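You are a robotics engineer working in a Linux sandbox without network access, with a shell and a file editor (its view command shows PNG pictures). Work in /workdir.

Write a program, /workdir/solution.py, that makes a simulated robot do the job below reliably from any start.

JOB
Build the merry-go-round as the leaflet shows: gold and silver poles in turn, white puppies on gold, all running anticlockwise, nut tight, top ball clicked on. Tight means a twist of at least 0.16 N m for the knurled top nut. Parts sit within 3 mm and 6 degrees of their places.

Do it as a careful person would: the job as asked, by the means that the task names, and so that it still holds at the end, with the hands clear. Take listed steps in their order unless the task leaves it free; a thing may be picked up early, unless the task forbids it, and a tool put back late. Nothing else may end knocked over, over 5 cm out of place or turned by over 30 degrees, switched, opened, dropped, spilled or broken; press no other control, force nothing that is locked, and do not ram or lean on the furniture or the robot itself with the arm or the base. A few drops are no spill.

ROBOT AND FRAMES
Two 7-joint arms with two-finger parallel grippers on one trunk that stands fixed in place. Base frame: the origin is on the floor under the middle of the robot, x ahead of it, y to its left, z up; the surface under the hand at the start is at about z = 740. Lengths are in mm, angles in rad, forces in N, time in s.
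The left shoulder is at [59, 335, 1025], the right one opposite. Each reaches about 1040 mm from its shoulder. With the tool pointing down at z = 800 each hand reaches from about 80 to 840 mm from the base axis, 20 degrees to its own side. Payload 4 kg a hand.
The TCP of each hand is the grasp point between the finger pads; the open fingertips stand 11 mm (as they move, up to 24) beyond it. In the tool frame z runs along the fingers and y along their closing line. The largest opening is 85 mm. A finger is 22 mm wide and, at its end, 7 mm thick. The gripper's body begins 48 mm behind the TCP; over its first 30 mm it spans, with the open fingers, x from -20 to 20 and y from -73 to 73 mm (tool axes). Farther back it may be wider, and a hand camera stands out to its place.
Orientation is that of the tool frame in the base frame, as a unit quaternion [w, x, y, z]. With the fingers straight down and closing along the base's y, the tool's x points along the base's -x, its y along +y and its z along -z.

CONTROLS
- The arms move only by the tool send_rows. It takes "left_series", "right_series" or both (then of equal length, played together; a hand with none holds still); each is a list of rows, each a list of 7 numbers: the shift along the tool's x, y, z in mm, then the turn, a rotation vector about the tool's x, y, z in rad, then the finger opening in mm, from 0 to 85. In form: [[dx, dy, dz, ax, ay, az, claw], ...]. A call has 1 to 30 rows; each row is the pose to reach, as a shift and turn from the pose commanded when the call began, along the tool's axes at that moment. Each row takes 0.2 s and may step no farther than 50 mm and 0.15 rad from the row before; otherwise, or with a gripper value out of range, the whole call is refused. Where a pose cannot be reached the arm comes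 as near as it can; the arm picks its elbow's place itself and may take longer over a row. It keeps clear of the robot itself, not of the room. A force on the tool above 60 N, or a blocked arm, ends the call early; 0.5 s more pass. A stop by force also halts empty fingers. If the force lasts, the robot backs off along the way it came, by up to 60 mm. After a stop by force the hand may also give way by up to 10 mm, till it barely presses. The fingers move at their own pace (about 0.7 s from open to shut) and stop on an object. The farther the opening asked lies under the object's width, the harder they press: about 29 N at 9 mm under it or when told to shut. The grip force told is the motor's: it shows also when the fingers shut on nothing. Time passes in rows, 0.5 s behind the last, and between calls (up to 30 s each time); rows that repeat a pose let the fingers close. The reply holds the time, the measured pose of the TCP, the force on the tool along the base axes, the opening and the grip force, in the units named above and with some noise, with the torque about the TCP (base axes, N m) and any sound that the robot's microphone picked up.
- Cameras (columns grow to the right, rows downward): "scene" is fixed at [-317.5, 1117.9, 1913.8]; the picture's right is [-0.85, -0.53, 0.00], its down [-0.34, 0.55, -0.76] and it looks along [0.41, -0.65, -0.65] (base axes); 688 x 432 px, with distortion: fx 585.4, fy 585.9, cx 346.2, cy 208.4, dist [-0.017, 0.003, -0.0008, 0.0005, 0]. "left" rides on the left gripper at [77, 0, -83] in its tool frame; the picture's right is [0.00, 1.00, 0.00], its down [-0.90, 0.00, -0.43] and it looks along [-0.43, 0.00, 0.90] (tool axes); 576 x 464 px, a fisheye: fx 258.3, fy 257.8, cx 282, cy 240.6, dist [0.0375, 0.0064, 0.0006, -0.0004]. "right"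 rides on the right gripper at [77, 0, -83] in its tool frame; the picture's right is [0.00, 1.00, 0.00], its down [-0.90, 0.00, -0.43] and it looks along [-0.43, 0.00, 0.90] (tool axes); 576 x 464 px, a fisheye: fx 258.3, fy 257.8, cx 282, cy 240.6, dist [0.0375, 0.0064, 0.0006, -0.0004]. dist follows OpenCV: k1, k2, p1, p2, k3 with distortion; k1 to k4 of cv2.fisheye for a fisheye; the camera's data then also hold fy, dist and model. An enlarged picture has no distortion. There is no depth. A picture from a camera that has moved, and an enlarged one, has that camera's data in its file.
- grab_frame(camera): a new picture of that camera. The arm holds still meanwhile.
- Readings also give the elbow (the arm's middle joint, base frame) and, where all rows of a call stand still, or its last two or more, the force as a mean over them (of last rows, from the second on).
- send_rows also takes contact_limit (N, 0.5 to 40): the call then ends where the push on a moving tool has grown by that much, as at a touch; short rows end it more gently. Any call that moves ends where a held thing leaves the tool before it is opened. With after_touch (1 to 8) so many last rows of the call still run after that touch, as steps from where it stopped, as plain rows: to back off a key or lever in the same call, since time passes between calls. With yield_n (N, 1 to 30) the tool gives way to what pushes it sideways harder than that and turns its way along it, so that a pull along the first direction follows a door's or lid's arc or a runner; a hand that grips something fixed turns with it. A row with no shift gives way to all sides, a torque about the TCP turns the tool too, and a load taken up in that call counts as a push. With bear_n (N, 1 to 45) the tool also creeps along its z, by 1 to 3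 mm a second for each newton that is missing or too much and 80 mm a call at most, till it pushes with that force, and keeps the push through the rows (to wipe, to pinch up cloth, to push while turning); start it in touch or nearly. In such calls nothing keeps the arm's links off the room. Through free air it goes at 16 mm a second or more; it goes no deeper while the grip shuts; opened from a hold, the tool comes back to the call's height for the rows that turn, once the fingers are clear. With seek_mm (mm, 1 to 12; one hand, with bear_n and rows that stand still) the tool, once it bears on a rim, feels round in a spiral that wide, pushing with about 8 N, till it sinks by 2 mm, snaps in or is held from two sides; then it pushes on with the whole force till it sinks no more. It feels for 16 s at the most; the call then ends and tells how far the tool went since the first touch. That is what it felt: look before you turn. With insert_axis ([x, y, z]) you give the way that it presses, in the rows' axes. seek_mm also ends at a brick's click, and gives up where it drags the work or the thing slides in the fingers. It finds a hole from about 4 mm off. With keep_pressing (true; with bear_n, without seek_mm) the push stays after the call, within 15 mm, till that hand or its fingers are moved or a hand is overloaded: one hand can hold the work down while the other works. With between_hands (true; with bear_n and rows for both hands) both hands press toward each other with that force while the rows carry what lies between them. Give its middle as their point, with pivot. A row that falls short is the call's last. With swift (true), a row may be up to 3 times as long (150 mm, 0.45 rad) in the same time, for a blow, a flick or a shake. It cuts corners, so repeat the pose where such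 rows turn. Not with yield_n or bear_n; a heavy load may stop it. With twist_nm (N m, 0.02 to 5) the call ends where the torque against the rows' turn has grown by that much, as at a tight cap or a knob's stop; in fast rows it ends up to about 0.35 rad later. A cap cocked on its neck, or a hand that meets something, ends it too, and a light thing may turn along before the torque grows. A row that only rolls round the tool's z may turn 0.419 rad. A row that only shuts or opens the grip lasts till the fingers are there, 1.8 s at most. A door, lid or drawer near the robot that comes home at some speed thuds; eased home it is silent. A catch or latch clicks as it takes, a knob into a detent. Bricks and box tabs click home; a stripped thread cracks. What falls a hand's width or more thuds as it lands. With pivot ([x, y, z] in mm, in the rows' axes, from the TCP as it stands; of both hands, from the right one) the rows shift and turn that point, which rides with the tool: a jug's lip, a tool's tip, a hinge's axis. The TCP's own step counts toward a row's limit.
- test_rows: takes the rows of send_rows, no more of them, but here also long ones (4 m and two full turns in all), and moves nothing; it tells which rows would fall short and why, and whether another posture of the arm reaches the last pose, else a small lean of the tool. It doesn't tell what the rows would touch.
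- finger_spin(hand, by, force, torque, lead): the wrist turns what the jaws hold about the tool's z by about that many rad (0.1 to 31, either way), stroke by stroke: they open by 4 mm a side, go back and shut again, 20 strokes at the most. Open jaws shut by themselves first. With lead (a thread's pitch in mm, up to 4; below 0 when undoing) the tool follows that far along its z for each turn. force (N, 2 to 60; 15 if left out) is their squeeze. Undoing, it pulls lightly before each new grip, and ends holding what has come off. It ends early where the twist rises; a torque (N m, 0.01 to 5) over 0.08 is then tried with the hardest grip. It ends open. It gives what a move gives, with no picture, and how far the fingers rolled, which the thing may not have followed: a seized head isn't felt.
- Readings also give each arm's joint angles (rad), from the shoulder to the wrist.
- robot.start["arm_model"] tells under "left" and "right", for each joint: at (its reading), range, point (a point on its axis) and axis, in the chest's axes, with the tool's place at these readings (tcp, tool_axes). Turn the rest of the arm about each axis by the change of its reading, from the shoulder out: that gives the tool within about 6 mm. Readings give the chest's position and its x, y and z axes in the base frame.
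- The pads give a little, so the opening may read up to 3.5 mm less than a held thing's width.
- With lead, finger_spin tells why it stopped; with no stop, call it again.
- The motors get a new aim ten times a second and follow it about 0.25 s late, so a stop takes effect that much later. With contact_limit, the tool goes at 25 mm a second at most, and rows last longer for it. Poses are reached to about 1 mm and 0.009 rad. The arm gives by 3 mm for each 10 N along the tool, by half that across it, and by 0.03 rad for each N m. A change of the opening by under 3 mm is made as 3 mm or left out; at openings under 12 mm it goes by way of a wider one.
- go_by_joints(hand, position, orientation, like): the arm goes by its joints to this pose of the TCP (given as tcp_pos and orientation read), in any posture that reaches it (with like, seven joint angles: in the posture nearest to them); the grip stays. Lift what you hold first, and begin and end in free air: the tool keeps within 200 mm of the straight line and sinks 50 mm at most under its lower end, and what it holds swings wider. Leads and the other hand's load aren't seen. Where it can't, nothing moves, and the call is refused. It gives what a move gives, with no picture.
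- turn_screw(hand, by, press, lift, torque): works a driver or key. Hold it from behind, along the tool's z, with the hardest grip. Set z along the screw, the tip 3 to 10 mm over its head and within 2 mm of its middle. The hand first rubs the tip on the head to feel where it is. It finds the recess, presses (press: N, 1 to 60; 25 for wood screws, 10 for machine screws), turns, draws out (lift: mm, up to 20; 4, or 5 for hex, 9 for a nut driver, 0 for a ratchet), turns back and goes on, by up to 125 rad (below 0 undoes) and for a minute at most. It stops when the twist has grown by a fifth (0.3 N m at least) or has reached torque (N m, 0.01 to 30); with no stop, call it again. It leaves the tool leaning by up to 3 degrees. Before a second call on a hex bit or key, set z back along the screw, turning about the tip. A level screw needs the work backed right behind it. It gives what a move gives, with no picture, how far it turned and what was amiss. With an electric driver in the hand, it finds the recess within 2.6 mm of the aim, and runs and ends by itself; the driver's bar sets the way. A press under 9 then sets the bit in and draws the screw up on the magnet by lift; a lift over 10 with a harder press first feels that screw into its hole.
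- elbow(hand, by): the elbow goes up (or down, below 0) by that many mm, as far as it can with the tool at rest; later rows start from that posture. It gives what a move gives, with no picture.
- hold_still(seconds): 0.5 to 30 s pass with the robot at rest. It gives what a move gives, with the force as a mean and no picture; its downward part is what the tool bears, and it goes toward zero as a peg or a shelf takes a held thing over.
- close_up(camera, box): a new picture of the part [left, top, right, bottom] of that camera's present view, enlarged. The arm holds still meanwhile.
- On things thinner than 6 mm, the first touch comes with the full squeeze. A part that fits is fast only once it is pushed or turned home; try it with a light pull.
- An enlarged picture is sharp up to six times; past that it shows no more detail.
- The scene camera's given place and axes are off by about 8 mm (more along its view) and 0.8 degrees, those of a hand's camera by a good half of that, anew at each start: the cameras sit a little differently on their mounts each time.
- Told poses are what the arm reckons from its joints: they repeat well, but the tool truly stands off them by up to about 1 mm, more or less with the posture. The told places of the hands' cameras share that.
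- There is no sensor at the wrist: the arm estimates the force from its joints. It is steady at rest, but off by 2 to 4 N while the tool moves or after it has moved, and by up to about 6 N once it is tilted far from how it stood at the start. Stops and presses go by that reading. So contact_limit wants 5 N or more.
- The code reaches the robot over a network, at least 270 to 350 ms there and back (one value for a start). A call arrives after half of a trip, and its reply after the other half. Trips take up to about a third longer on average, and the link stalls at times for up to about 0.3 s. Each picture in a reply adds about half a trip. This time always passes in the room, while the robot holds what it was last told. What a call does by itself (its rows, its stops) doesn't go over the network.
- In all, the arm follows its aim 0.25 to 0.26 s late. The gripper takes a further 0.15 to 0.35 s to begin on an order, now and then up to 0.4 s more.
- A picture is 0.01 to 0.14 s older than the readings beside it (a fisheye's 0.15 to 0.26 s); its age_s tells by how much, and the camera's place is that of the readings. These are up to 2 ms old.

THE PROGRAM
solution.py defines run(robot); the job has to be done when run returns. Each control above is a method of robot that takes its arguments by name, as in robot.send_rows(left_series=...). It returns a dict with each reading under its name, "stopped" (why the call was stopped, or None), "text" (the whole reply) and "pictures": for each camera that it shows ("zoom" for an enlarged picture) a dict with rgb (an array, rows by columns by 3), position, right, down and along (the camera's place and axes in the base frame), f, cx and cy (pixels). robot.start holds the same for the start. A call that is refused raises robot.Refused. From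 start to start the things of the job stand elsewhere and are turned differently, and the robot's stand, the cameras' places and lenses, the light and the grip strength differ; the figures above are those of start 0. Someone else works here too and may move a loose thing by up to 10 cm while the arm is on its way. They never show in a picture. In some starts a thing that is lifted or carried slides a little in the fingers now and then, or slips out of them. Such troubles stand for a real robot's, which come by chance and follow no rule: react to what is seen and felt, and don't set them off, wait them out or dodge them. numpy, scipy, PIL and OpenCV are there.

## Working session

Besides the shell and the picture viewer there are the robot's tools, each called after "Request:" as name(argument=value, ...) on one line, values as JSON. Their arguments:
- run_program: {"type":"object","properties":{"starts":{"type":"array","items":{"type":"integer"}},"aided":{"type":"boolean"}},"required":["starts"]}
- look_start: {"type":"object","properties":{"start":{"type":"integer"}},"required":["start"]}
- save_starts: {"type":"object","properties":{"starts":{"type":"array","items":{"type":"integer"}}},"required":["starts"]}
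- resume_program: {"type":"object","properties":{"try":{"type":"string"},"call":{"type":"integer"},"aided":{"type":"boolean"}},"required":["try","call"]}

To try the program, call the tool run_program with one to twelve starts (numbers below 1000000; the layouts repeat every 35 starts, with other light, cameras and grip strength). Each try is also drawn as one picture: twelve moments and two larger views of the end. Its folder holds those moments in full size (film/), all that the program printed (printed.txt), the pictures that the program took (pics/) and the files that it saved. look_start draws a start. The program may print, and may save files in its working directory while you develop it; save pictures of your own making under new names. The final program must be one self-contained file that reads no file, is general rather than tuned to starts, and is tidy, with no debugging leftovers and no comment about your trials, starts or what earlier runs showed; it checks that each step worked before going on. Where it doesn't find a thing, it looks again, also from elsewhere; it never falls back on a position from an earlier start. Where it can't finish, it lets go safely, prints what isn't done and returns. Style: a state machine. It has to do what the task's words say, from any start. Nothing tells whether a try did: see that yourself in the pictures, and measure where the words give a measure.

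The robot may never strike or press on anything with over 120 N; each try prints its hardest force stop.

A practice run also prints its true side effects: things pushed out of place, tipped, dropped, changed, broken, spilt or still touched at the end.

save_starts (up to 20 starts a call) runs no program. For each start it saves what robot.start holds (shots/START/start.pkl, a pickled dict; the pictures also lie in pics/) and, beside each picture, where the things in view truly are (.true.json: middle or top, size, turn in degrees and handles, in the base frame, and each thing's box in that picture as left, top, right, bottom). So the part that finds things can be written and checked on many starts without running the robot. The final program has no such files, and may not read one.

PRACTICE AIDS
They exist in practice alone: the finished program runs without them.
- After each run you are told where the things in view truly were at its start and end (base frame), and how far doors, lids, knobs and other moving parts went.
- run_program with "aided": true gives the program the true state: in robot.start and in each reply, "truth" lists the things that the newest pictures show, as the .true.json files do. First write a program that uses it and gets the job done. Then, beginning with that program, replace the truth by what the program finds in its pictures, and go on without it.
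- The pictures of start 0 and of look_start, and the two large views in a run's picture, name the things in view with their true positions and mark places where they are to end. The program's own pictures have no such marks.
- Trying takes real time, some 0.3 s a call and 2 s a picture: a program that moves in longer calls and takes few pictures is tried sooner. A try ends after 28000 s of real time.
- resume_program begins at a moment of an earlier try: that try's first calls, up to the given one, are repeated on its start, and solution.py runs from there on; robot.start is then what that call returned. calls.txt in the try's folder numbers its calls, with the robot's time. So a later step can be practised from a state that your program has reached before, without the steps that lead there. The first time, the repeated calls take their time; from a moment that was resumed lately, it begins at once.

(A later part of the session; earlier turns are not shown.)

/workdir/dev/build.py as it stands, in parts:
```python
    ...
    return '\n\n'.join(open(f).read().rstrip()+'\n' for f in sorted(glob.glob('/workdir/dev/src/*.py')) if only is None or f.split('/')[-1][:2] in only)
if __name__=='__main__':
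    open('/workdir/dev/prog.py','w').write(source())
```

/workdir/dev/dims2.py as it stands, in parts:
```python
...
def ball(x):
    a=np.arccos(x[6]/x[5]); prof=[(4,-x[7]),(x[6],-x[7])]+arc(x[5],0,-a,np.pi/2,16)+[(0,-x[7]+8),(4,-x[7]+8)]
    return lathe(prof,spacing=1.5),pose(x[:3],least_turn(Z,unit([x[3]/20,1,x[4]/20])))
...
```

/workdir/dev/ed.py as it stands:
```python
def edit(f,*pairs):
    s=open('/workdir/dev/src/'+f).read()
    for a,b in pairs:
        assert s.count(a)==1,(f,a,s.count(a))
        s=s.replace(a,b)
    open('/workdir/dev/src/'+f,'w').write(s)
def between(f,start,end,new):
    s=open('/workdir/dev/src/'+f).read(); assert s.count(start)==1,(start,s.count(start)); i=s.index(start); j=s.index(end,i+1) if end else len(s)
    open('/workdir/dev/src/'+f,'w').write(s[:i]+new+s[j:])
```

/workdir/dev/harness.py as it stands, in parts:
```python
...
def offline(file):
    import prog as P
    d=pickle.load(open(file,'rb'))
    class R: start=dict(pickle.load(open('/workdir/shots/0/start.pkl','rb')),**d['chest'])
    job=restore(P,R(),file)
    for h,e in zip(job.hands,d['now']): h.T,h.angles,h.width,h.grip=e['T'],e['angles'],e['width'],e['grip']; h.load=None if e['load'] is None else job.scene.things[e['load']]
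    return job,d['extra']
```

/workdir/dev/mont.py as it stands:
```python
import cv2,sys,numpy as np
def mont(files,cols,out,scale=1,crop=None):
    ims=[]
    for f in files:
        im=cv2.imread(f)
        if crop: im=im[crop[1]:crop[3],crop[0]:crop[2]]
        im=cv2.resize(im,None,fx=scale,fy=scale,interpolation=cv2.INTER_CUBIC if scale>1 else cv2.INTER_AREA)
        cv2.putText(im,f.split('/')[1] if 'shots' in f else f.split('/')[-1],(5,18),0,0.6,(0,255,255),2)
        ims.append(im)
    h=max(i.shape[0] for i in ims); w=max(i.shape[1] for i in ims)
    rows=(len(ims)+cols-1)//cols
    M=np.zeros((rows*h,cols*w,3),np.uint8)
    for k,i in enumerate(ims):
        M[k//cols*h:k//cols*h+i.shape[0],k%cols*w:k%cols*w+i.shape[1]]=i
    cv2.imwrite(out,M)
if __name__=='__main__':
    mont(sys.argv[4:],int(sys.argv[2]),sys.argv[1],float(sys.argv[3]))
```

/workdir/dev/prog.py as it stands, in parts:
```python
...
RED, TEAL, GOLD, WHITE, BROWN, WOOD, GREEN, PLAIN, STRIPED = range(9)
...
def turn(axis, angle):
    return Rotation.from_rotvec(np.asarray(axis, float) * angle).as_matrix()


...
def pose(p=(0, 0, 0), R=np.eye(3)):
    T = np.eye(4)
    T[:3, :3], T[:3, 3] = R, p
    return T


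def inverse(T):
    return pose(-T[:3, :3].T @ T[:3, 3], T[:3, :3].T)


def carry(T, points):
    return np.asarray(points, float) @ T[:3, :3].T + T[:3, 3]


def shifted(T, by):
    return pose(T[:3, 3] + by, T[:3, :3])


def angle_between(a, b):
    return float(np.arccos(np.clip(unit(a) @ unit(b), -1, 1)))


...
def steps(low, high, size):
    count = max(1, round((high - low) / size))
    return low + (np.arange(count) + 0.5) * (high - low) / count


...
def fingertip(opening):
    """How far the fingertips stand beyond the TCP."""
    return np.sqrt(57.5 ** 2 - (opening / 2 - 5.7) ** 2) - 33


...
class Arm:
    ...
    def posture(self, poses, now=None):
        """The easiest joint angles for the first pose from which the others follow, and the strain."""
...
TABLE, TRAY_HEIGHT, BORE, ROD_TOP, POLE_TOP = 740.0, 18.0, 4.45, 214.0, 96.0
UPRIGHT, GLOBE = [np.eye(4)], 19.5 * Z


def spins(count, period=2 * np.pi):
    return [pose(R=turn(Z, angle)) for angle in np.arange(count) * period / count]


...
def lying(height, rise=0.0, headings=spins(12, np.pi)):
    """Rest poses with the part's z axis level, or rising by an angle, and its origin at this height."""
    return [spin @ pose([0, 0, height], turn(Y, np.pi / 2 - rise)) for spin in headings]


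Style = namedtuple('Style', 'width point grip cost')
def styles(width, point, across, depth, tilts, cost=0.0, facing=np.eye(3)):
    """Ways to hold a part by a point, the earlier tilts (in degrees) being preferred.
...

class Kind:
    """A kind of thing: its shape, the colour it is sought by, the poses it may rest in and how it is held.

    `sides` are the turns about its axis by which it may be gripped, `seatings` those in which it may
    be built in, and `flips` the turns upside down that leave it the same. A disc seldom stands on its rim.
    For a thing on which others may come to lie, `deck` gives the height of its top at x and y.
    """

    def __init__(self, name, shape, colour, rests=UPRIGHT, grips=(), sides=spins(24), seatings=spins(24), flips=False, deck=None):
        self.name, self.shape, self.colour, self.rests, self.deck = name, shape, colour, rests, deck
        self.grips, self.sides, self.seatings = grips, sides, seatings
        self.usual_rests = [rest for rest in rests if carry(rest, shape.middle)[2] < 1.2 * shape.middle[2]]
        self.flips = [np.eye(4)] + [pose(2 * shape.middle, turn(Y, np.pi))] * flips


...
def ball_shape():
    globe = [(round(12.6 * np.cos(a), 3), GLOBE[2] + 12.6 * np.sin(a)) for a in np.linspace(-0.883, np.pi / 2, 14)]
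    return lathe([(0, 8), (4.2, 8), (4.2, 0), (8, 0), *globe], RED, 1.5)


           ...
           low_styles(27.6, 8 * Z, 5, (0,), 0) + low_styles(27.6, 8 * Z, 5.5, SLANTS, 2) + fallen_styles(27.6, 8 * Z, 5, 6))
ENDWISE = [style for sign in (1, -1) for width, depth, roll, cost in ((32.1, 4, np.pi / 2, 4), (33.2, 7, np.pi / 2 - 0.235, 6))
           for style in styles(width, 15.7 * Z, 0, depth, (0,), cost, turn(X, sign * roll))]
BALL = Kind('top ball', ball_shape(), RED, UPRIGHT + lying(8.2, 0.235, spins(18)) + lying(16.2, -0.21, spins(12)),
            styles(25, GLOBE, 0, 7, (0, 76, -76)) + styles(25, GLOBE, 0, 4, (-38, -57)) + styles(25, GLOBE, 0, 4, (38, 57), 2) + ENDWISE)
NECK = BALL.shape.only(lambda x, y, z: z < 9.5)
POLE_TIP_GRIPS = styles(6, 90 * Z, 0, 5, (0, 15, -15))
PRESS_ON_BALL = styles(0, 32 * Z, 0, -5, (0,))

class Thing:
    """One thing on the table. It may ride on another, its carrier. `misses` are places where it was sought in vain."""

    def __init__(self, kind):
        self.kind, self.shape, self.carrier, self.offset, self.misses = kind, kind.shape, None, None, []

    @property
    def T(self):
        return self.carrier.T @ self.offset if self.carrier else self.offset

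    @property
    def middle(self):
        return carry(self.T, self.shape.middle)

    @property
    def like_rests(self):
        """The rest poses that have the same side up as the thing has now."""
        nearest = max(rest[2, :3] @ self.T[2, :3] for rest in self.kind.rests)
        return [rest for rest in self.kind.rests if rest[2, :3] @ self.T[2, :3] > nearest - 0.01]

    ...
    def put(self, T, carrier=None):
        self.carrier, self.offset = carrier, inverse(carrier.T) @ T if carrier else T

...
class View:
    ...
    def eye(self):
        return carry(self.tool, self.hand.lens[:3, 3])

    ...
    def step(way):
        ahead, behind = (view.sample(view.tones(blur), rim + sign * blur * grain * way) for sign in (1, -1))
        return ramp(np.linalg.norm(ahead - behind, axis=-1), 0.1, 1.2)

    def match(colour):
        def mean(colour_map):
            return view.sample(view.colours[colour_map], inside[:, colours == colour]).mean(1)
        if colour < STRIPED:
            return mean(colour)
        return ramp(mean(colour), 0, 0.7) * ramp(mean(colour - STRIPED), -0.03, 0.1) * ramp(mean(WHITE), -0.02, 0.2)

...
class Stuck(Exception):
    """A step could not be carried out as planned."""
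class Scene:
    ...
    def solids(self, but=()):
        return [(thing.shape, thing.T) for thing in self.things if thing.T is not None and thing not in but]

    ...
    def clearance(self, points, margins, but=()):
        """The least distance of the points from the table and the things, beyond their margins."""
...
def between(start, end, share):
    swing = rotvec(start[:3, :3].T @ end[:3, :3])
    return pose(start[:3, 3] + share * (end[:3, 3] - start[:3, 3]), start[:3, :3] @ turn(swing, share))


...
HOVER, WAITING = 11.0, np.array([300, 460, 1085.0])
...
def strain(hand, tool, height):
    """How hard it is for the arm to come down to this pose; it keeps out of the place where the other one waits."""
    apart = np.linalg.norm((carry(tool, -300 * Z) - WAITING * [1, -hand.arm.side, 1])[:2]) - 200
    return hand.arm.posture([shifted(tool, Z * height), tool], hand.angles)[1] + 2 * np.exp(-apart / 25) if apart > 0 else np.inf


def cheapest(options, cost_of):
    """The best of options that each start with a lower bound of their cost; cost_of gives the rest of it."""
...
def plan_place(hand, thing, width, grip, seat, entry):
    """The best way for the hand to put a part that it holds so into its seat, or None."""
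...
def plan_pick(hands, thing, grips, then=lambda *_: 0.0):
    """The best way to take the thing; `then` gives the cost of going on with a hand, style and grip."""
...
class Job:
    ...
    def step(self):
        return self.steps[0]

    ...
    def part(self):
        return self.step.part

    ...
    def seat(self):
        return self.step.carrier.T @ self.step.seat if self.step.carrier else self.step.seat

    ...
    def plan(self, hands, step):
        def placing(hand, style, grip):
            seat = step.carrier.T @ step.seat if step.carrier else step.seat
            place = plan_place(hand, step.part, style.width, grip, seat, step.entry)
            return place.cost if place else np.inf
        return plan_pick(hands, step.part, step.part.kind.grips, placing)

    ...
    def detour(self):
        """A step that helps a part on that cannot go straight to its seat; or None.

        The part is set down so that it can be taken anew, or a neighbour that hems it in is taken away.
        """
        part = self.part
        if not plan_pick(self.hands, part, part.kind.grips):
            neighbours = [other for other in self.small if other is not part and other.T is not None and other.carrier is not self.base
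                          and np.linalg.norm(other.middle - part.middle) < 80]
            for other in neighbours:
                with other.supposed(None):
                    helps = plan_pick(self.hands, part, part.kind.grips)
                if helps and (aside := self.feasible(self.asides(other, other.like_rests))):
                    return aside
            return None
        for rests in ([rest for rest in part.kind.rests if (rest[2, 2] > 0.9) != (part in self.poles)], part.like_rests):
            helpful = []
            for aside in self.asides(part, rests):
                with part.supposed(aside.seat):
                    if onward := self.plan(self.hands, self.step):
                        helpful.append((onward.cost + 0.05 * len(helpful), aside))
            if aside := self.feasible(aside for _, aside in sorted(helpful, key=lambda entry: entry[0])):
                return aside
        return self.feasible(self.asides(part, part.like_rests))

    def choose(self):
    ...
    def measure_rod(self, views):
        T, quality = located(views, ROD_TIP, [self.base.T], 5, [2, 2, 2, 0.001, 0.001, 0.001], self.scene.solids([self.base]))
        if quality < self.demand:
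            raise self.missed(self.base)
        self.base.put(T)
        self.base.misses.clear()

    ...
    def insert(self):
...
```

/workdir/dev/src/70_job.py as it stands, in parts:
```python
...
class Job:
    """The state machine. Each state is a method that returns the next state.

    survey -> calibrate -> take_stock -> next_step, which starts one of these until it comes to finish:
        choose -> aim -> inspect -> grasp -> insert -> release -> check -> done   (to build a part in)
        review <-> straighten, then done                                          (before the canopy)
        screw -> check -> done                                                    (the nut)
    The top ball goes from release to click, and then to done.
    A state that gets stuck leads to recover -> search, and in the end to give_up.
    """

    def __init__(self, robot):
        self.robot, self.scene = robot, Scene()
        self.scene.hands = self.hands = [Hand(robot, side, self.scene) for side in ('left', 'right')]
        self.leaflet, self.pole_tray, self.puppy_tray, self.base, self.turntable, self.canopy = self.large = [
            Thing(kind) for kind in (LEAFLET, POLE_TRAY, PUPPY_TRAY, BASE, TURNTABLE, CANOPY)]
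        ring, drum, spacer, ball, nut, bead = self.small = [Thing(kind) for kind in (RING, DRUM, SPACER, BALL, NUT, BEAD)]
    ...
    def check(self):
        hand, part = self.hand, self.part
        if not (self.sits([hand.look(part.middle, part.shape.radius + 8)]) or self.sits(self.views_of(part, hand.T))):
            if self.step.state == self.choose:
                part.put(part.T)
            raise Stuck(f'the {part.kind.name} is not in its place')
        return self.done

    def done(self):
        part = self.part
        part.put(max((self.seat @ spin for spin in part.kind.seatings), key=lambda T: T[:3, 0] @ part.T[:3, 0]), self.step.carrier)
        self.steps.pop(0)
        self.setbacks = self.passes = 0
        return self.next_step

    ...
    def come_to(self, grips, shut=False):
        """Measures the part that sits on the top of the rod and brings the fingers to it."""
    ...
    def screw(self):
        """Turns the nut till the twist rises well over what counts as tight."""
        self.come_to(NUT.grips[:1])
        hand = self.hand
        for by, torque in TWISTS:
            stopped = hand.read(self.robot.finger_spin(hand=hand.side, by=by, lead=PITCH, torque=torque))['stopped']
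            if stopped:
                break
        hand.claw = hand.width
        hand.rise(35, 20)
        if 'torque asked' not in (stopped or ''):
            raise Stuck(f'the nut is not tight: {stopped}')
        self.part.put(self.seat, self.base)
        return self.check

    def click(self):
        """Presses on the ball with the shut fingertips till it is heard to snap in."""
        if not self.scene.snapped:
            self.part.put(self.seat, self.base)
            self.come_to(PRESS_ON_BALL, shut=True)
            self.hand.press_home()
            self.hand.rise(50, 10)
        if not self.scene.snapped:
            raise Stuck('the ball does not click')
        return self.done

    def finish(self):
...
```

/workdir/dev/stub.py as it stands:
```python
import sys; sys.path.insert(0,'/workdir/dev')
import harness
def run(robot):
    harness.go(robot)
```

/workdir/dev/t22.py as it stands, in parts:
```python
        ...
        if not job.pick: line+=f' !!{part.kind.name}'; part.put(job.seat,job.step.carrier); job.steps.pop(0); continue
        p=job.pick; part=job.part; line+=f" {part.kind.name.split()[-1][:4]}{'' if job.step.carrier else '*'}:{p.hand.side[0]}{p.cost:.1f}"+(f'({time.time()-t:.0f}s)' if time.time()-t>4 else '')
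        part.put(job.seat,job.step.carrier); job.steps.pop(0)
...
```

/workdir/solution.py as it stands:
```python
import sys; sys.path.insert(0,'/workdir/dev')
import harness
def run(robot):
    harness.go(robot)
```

View /workdir/dev/m1.png

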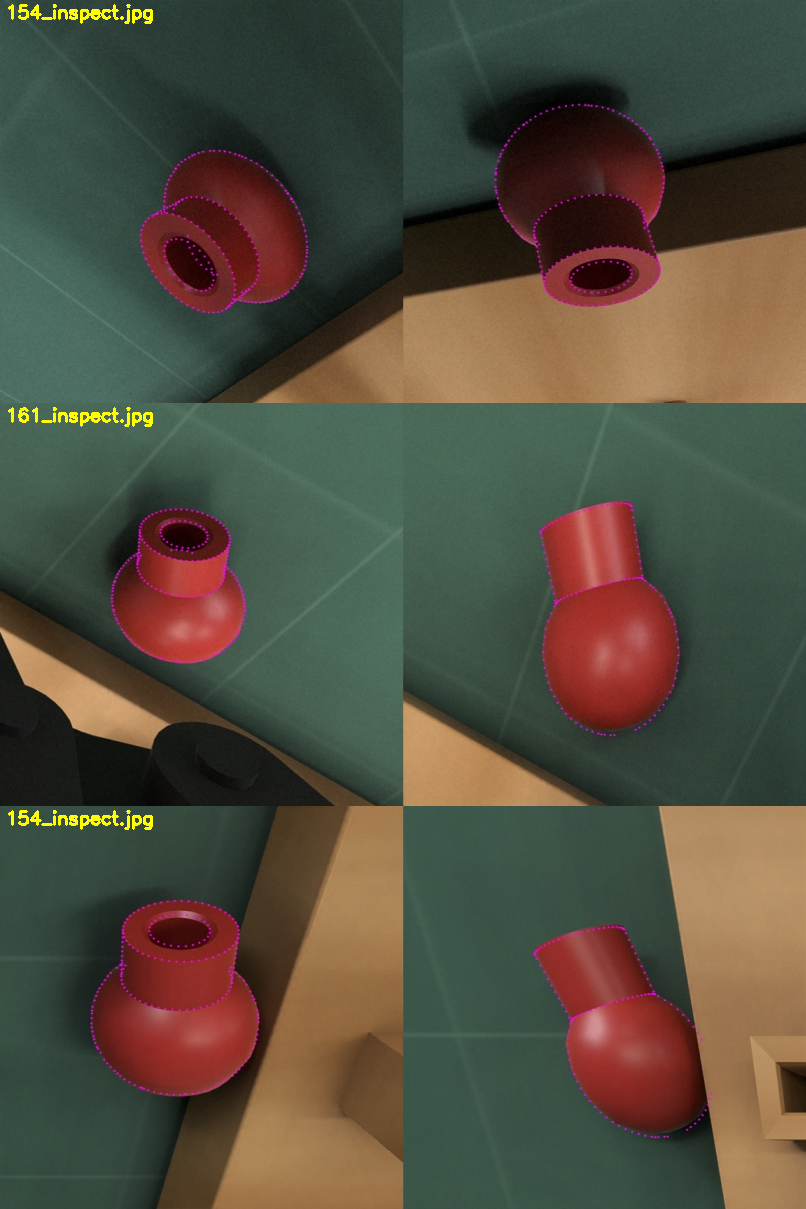

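```bash
cd /workdir/dev; cat > /tmp/e2.py <<'E'
import sys; sys.path.insert(0,'/workdir/dev')
from ed import *
between('20_parts.py',"ENDWISE = [style","NECK = BALL","""BALL = Kind('top ball', ball_shape(), RED, UPRIGHT + lying(8.2, 0.235, spins(18)) + lying(16.2, -0.21, spins(12)), ball_styles, spins(1))
""")
edit('20_parts.py',
("PRESS_ON_BALL = styles(0, 32 * Z, 0, -5, (0,))","PRESS_ON_BALL = [styles(0, 32 * Z, 0, -5, (0,), 0, spin[:3, :3])[0] for spin in spins(24)]"),
("class Kind:\n",'''def ball_styles(T):
    """The top ball rests in any pose and is taken from any side: best by its globe alone, else over globe and neck."""
    grips = []
    for spin, (tilt, across, depth, cost) in itertools.product(spins(24), BALL_APPROACHES):
        facing = T[:3, :3].T @ spin[:3, :3]
        grip = styles(25, GLOBE, across, depth, (tilt,), 0, facing)[0].grip
        points = carry(grip, BALL.shape.skin[:, 0])
        span = points[(np.abs(points[:, 0]) < 12) & (points[:, 2] < fingertip(25) + 1), 1]
        width = np.ptp(span)
        grips.append(Style(width, GLOBE, shifted(grip, -(span.min() + width / 2) * Y), cost + 4 * (width > 25.7)))
    return grips


class Kind:
'''),
("UPRIGHT, GLOBE = [np.eye(4)], 19.5 * Z\n","""UPRIGHT, GLOBE = [np.eye(4)], 19.5 * Z
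BALL_APPROACHES = [(0, 0, 7, 0), (25, 0, 6, 0.2), (-25, 0, 6, 0.2), (45, 0, 4.5, 1), (-45, 0, 4.5, 1), (0, 6, 6, 2), (0, -6, 6, 2)]
"""),
('''    @property
    def like_rests(self):''','''    @property
    def grips(self):
        return self.kind.grips(self.T) if callable(self.kind.grips) else self.kind.grips

    @property
    def like_rests(self):'''))
edit('70_job.py',
("plan_pick(hands, step.part, step.part.kind.grips, placing)","plan_pick(hands, step.part, step.part.grips, placing)"),
("if not plan_pick(self.hands, part, part.kind.grips):","if not plan_pick(self.hands, part, part.grips):"),
("helps = plan_pick(self.hands, part, part.kind.grips)","helps = plan_pick(self.hands, part, part.grips)"),
("for rests in ([rest for rest in part.kind.rests if (rest[2, 2] > 0.9) != (part in self.poles)], part.like_rests):",
 "for rests in ([rest for rest in part.kind.rests if (rest[2, 2] > 0.9) == upright] for upright in (part not in self.poles, part in self.poles)):"))
edit('60_plan.py',
('''    apart = np.linalg.norm((carry(tool, -300 * Z) - WAITING * [1, -hand.arm.side, 1])[:2]) - 200
    return hand.arm.posture([shifted(tool, Z * height), tool], hand.angles)[1] + 2 * np.exp(-apart / 25) if apart > 0 else np.inf
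''','''    apart = np.linalg.norm((carry(tool, -300 * Z) - WAITING * [1, -hand.arm.side, 1])[:2]) - 200
    if apart < 0 or tool[2, 2] > 0.05:
        return np.inf
    return hand.arm.posture([shifted(tool, Z * height), tool], hand.angles)[1] + 2 * np.exp(-apart / 25)
'''))
E
python3 /tmp/e2.py; python3 build.py; cat > t29.py <<'E'
import sys,harness,numpy as np,time
from prog import *
np.set_printoptions(precision=2,suppress=True,linewidth=170)
def deg(a): return round(float(np.degrees(a)))
def tell(job):
    p=job.pick
    if not p: return 'NONE'
    pl=plan_place(p.hand,job.part,p.style.width,p.grip,job.seat,job.step.entry); t=pl.seat@inverse(p.grip)
    return f"{p.hand.side} w{p.style.width:.1f} open{p.opening:.0f} cost{p.cost:.1f} tilt{deg(angle_between(p.tool[:3,2],-Z))} -> place tilt{deg(angle_between(t[:3,2],-Z))} roll{deg(np.arcsin(t[2,1]))} at {pl.seat[:3,3].round()} slope{deg(angle_between(pl.seat[:3,2],Z))}"
if __name__=='__main__':
  for f in sys.argv[1:]:
    job,x=harness.offline(f); ball=job.part; print(f,deg(angle_between(ball.T[:3,2],Z)))
    for k in range(3):
        t=time.time(); job.choose(); print('  ',tell(job),f'{time.time()-t:.0f}s')
        if job.step.carrier: break
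        ball.put(job.seat); job.steps.pop(0)
E
python3 t29.py ../runs/034_start17/ck_838.pkl ../runs/034_start19/ck_826.pkl ../runs/034_start23/ck_890.pkl ../runs/028_start16/ck_83.pkl ../runs/028_start9/ck_82.pkl ../runs/028_start4/ck_74.pkl
```

```text
../runs/034_start17/ck_838.pkl 166
   right w25.1 open39 cost4.3 tilt45 -> place tilt45 roll-6 at [408. -47. 748.] slope77 34s
   right w25.1 open39 cost0.8 tilt0 -> place tilt77 roll0 at [591. -56. 944.] slope0 0s
../runs/034_start19/ck_826.pkl 101
   right w25.8 open40 cost4.7 tilt25 -> place tilt78 roll21 at [542. -89. 945.] slope0 2s
../runs/034_start23/ck_890.pkl 101
   right w33.4 open47 cost4.9 tilt25 -> place tilt25 roll-1 at [ 404. -420.  756.] slope102 53s
   right w25.1 open39 cost-0.1 tilt25 -> place tilt77 roll0 at [410.  57. 945.] slope0 0s
../runs/028_start16/ck_83.pkl 102
   right w33.4 open47 cost5.1 tilt45 -> place tilt14 roll-12 at [ 428. -493.  748.] slope77 28s
   right w25.1 open39 cost-0.7 tilt0 -> place tilt77 roll0 at [397.   9. 945.] slope0 0s
../runs/028_start9/ck_82.pkl 102
   left w25.6 open40 cost8.8 tilt45 -> place tilt61 roll21 at [427. -62. 945.] slope0 1s
../runs/028_start4/ck_74.pkl 102
   right w25.1 open39 cost0.4 tilt25 -> place tilt78 roll14 at [562.  11. 945.] slope0 0s
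```

```bash
cd /workdir/dev; python3 - <<'E'
from ed import *
edit('20_parts.py',("cost + 4 * (width > 25.7)))","cost + 3 * abs(grip[1, 2]) + 4 * (width > 25.5)))"))
E
python3 build.py; cat > t30.py <<'E'
import sys,harness,numpy as np,time
from prog import *
np.set_printoptions(precision=1,suppress=True,linewidth=170)
job,x=harness.offline(sys.argv[1]); ball=job.part; rng=np.random.default_rng(int(sys.argv[2])); tray=job.pole_tray.T; bad=0;n=0;t0=time.time()
while n<45:
    slope=np.radians(rng.choice([76.5,102,102,124,166])); R=turn(Z,rng.uniform(0,7))@turn(Y,slope)
    g=np.array([rng.uniform(-150,150),-118-12.8-rng.choice([0,0,3,8]),12.6]) if n%2 else np.array([rng.uniform(-145,100),rng.uniform(-115,-60),30.6])
    T=tray@pose(g-R@GLOBE,R); ball.put(T)
    if job.scene.clearance(carry(T,ball.shape.skin[:,0]),np.zeros(len(ball.shape.skin)),[ball])<-0.7: continue
    n+=1; p=plan_pick(job.hands,ball,ball.grips)
    if not p: bad+=1; print('none',g,round(np.degrees(slope)),R[:,2].round(2))
print(bad,n,time.time()-t0)
E
python3 t30.py ../runs/034_start23/ck_890.pkl 0 > /tmp/a.txt & python3 t30.py ../runs/034_start17/ck_838.pkl 1; wait; cat /tmp/a.txt
```

```text
0 45 9.904823780059814
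0 45 11.239094018936157
```

```bash
cd /workdir; grep -h -B4 "aim: the base is not" runs/034*/log.txt | grep "loc#" | cut -c1-150; python3 - <<'E'
import glob,re,numpy as np
q=[]
for f in glob.glob('runs/034*/log.txt'):
    st=None
    for l in open(f):
        m=re.match(r'\[\d+ t=\d+ real=\d+\] (\w+) ?(.*)',l)
        if m: st=m[1],m[2]
        m=re.match(r'\s+loc#(\d+) q=([\d.]+)',l)
        if m and st[0]=='aim' and 'pole' not in st[1] and 'puppy' not in st[1]: q.append((float(m[2]),f.split('/')[1],m[1],st[1]))
q.sort(); print(q[:16]); print(np.percentile([x[0] for x in q],[10,25,50,75]))
E
grep -c -E "POSTURE|FLIPPED" runs/034*/log.txt | tr '\n' ' '; grep -h -E "POSTURE" runs/034*/log.txt | cut -c1-200 | head
```

```text
   loc#129 q=0.58 at [591.4 -55.2 941. ] d=[0.2 0.4 1.9] rot=[0. 0. 0.] lean=0.0
   loc#136 q=0.75 at [591.4 -55.4 939.3] d=[ 0. -0.  0.] rot=[ 0.  0. -0.] lean=0.0
   loc#125 q=0.60 at [506.1 -54.5 941.4] d=[1.  0.6 2.7] rot=[ 0. -0.  0.] lean=0.0
   loc#7 q=0.74 at [499.  -81.8 939. ] d=[-1.   0.3  0.2] rot=[-0. -0. -0.] lean=0.0
   loc#8 q=0.70 at [499.1 -81.8 939.1] d=[-0.9  0.3  0.3] rot=[ 0. -0. -0.] lean=0.0
   loc#131 q=0.75 at [410.9  57.4 939.9] d=[0.3 0.4 0.9] rot=[0. 0. 0.] lean=0.0
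   loc#22 q=0.69 at [524.6 -27.7 937.8] d=[-0.3 -0.5 -0.1] rot=[ 0. -0. -0.] lean=0.0
   loc#144 q=0.75 at [431.7  56.4 938.9] d=[ 0.  -0.3 -0.1] rot=[ 0.  0. -0.] lean=0.0
[(0.58, '034_start17', '129', 'canopy'), (0.6, '034_start20', '125', 'canopy'), (0.69, '034_start24', '22', 'spacer'), (0.7, '034_start22', '8', 'turntable'), (0.72, '034_start24', '23', 'spacer'), (0.74, '034_start20', '16', 'turntable'), (0.74, '034_start22', '7', 'turntable'), (0.75, '034_start17', '130', 'canopy'), (0.75, '034_start17', '136', 'bead'), (0.75, '034_start20', '13', 'turntable'), (0.75, '034_start22', '129', 'canopy'), (0.75, '034_start23', '131', 'canopy'), (0.75, '034_start25', '144', 'nut'), (0.76, '034_start19', '19', 'spacer'), (0.76, '034_start26', '18', 'drum'), (0.77, '034_start17', '153', 'top ball')]
[0.75 0.79 0.85 0.89]
runs/034_start17/log.txt:0 runs/034_start18/log.txt:0 runs/034_start19/log.txt:0 runs/034_start20/log.txt:0 runs/034_start21/log.txt:0 runs/034_start22/log.txt:0 runs/034_start23/log.txt:0 runs/034_start24/log.txt:0 runs/034_start25/log.txt:2 runs/034_start26/log.txt:0    POSTURE 483 [-0.88, 0.17, -1.69, 2.04, 0.34, 0.76, -0.34] [2.004, -0.166, 1.237, 2.077, 0.304, 0.744, -0.284] t: 974.4 left_tcp_pos: [375.8, 97.9, 1020.3] left_orientation: [0.058, 0.931, -0.309, 0
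```

```bash
cd /workdir; python3 dev/mont.py dev/m1.png 2 0.5 runs/034_start17/fits/129_*.jpg runs/034_start20/fits/125_*.jpg runs/034_start24/fits/022_*.jpg runs/034_start22/fits/008_*.jpg; grep -A12 "POSTURE" runs/034_start25/log.txt | cut -c1-200 | head -30
```

```text
   POSTURE 483 [-0.88, 0.17, -1.69, 2.04, 0.34, 0.76, -0.34] [2.004, -0.166, 1.237, 2.077, 0.304, 0.744, -0.284] t: 974.4 left_tcp_pos: [375.8, 97.9, 1020.3] left_orientation: [0.058, 0.931, -0.309, 0
   held#75 q=0.88 at [380.2  94.3 896.7] d=[-0.3 -0.2  0.1] rot=[ 0.2 -0.1 -0. ] lean=0.8 true-[ 0.7 -0.  -0.7]
   fit#76 q=0.00 at [380.7  94.1 826.9] d=[0. 0. 0.] rot=[0. 0. 0.] lean=0.1 true-[ 0.3 -0.1  0.1]
[491 t=987 real=1184] release white puppy
[493 t=991 real=1188] check white puppy
   loc#77 q=0.92 at [380.8  94.1 785.6] d=[0.1 0.  2.6] rot=[0.3 0.7 0.3] lean=0.5 true-[-0.   0.5 -3.1]
[494 t=991 real=1189] done white puppy
[494 t=991 real=1189] next_step white puppy
   truth leans [('g', 143, 0), ('s', -36, 0), ('g', -96, 0), ('s', -157, 0), ('g', 23, 0), ('s', 83, 0)] table -97.0 0
[494 t=991 real=1189] choose white puppy
[494 t=991 real=1192] aim white puppy
   loc#78 q=0.88 at [432.4  56.3 785.6] d=[ 0.5  0.5 -0.1] rot=[0.  0.1 0. ] lean=0.3 true-[-0.5 -0.3  0.5]
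   loc#79 q=0.96 at [425.1  -7.4 783.7] d=[ 0.1 -0.1  0.8] rot=[-0.1  0.2 -0. ] lean=0.1 true-[-0.  -0.6  0.3]
```

View /workdir/dev/m1.png

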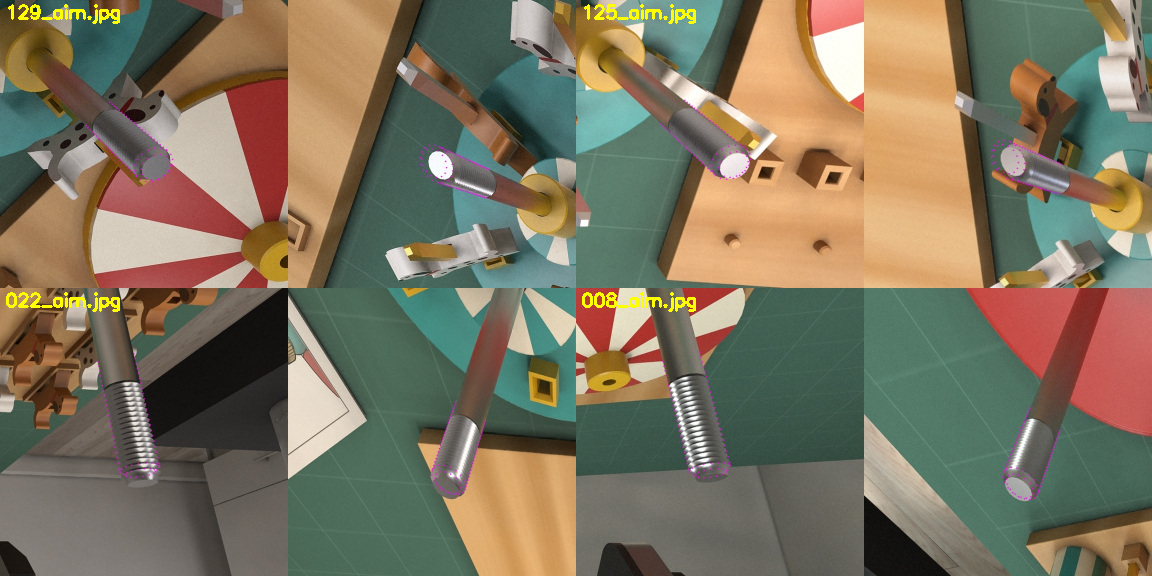

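```bash
cd /workdir/dev; python3 - <<'E'
from ed import *
edit('70_job.py',("""self.scene.solids([self.base]))
        if quality < self.demand:
""","""self.scene.solids([self.base]))
        if quality < self.demand - 0.05:
"""))
E
python3 build.py; cp prog.py ../solution.py; cp -r src src_v5
```

```text
(no output)
```

Request:
run_program(starts=[52])

```text
start 52: the program ran to its end; ended at 1934 s after 885 calls; force stops 0; side effects: none; picture: runs/035_start52/film.png
truly, at the start (base frame, mm): round red base middle [591.0, -55.0, 847.0], turned -3.0 degrees; white bearing ring middle [419.0, -304.0, 762.0], turned -90.0 degrees; teal turntable middle [593.0, 210.0, 772.0], turned -90.0 degrees; gold pole middle [473.0, -195.0, 806.0], turned -90.0 degrees; white wooden puppy middle [467.0, 287.0, 777.0], turned -90.0 degrees; silver pole middle [473.0, -233.0, 806.0], turned -90.0 degrees; brown wooden puppy middle [467.0, 209.0, 777.0], turned -90.0 degrees; gold pole middle [473.0, -309.0, 806.0], turned -90.0 degrees; white wooden puppy middle [467.0, 131.0, 777.0], turned -90.0 degrees; silver pole middle [473.0, -271.0, 806.0], turned -90.0 degrees; brown wooden puppy middle [415.0, 287.0, 777.0], turned -90.0 degrees; gold pole middle [473.0, -347.0, 806.0], turned -90.0 degrees; white wooden puppy middle [415.0, 209.0, 777.0], turned -90.0 degrees; silver pole middle [473.0, -385.0, 806.0], turned -90.0 degrees; brown wooden puppy middle [415.0, 131.0, 777.0], turned -90.0 degrees; striped drum middle [419.0, -202.0, 780.0], turned -90.0 degrees
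truly, at the end (base frame, mm): round red base middle [591.0, -55.0, 847.0], turned -3.0 degrees; teal turntable middle [591.0, -54.0, 786.0], turned -98.0 degrees; gold pole middle [651.0, -31.0, 827.0], turned -68.0 degrees; white wooden puppy middle [582.0, -117.0, 836.0], turned 81.0 degrees; silver pole middle [641.0, -94.0, 827.0], turned -128.0 degrees; brown wooden puppy middle [642.0, -93.0, 817.0], turned 51.0 degrees; white wooden puppy middle [651.0, -30.0, 836.0], turned 112.0 degrees; silver pole middle [532.0, -78.0, 827.0], turned -67.0 degrees; brown wooden puppy middle [531.0, -77.0, 817.0], turned 113.0 degrees; gold pole middle [582.0, -118.0, 827.0], turned -99.0 degrees; white wooden puppy middle [540.0, -16.0, 836.0], turned -129.0 degrees; silver pole middle [601.0, 9.0, 827.0], turned -8.0 degrees; brown wooden puppy middle [601.0, 9.0, 817.0], turned -8.0 degrees; striped drum middle [591.0, -54.0, 822.0], turned 51.0 degrees; yellow column middle [591.0, -54.0, 860.0], turned 53.0 degrees; striped canopy middle [591.0, -55.0, 892.0], turned -96.0 degrees
```

View /workdir/runs/035_start52/film.png

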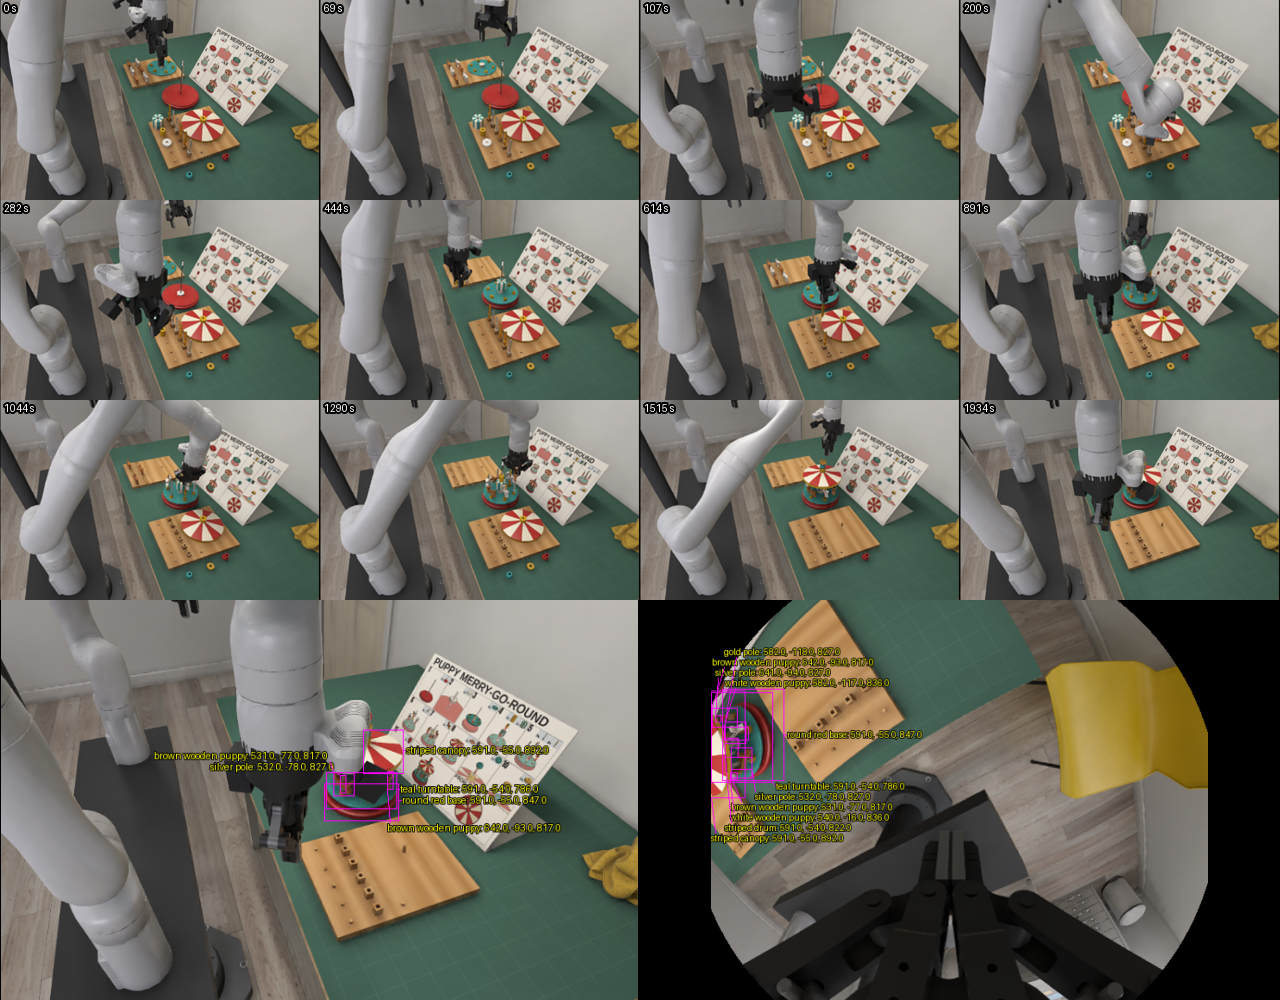

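```bash
cd /workdir; ls runs/035_start52 runs/035_start52/film; cat runs/035_start52/printed.txt; cp solution.py dev/solution_v5.py
```

```text
runs/035_start52:
calls.txt
film
film.png
pics
printed.txt
solution.py

runs/035_start52/film:
00_0s.png
01_69s.png
02_107s.png
03_200s.png
04_282s.png
05_444s.png
06_614s.png
07_891s.png
08_1044s.png
09_1290s.png
10_1515s.png
11_1934s.png
```

```bash
cd /workdir/dev; python3 - <<'E'
from ed import *
edit('70_job.py',("""            raise Stuck('the ball does not click')
        return self.done
""","""            raise Stuck('the ball does not click')
        return self.check
"""),
("""        if not self.scene.snapped:
            self.part.put(self.seat, self.base)
            self.come_to(PRESS_ON_BALL, shut=True)
""","""        self.part.put(self.seat, self.base)
        if not self.scene.snapped:
            self.come_to(PRESS_ON_BALL, shut=True)
"""),
("""            raise Stuck('the ball does not click')
""","""            raise Stuck('the ball does not click')
        self.part.put(self.seat, self.base)
"""),
("    The top ball goes from release to click, and then to done.\n","    The top ball goes from release to click, and then to check.\n"))
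E
python3 build.py; cp stub.py ../solution.py
```

```text
(no output)
```

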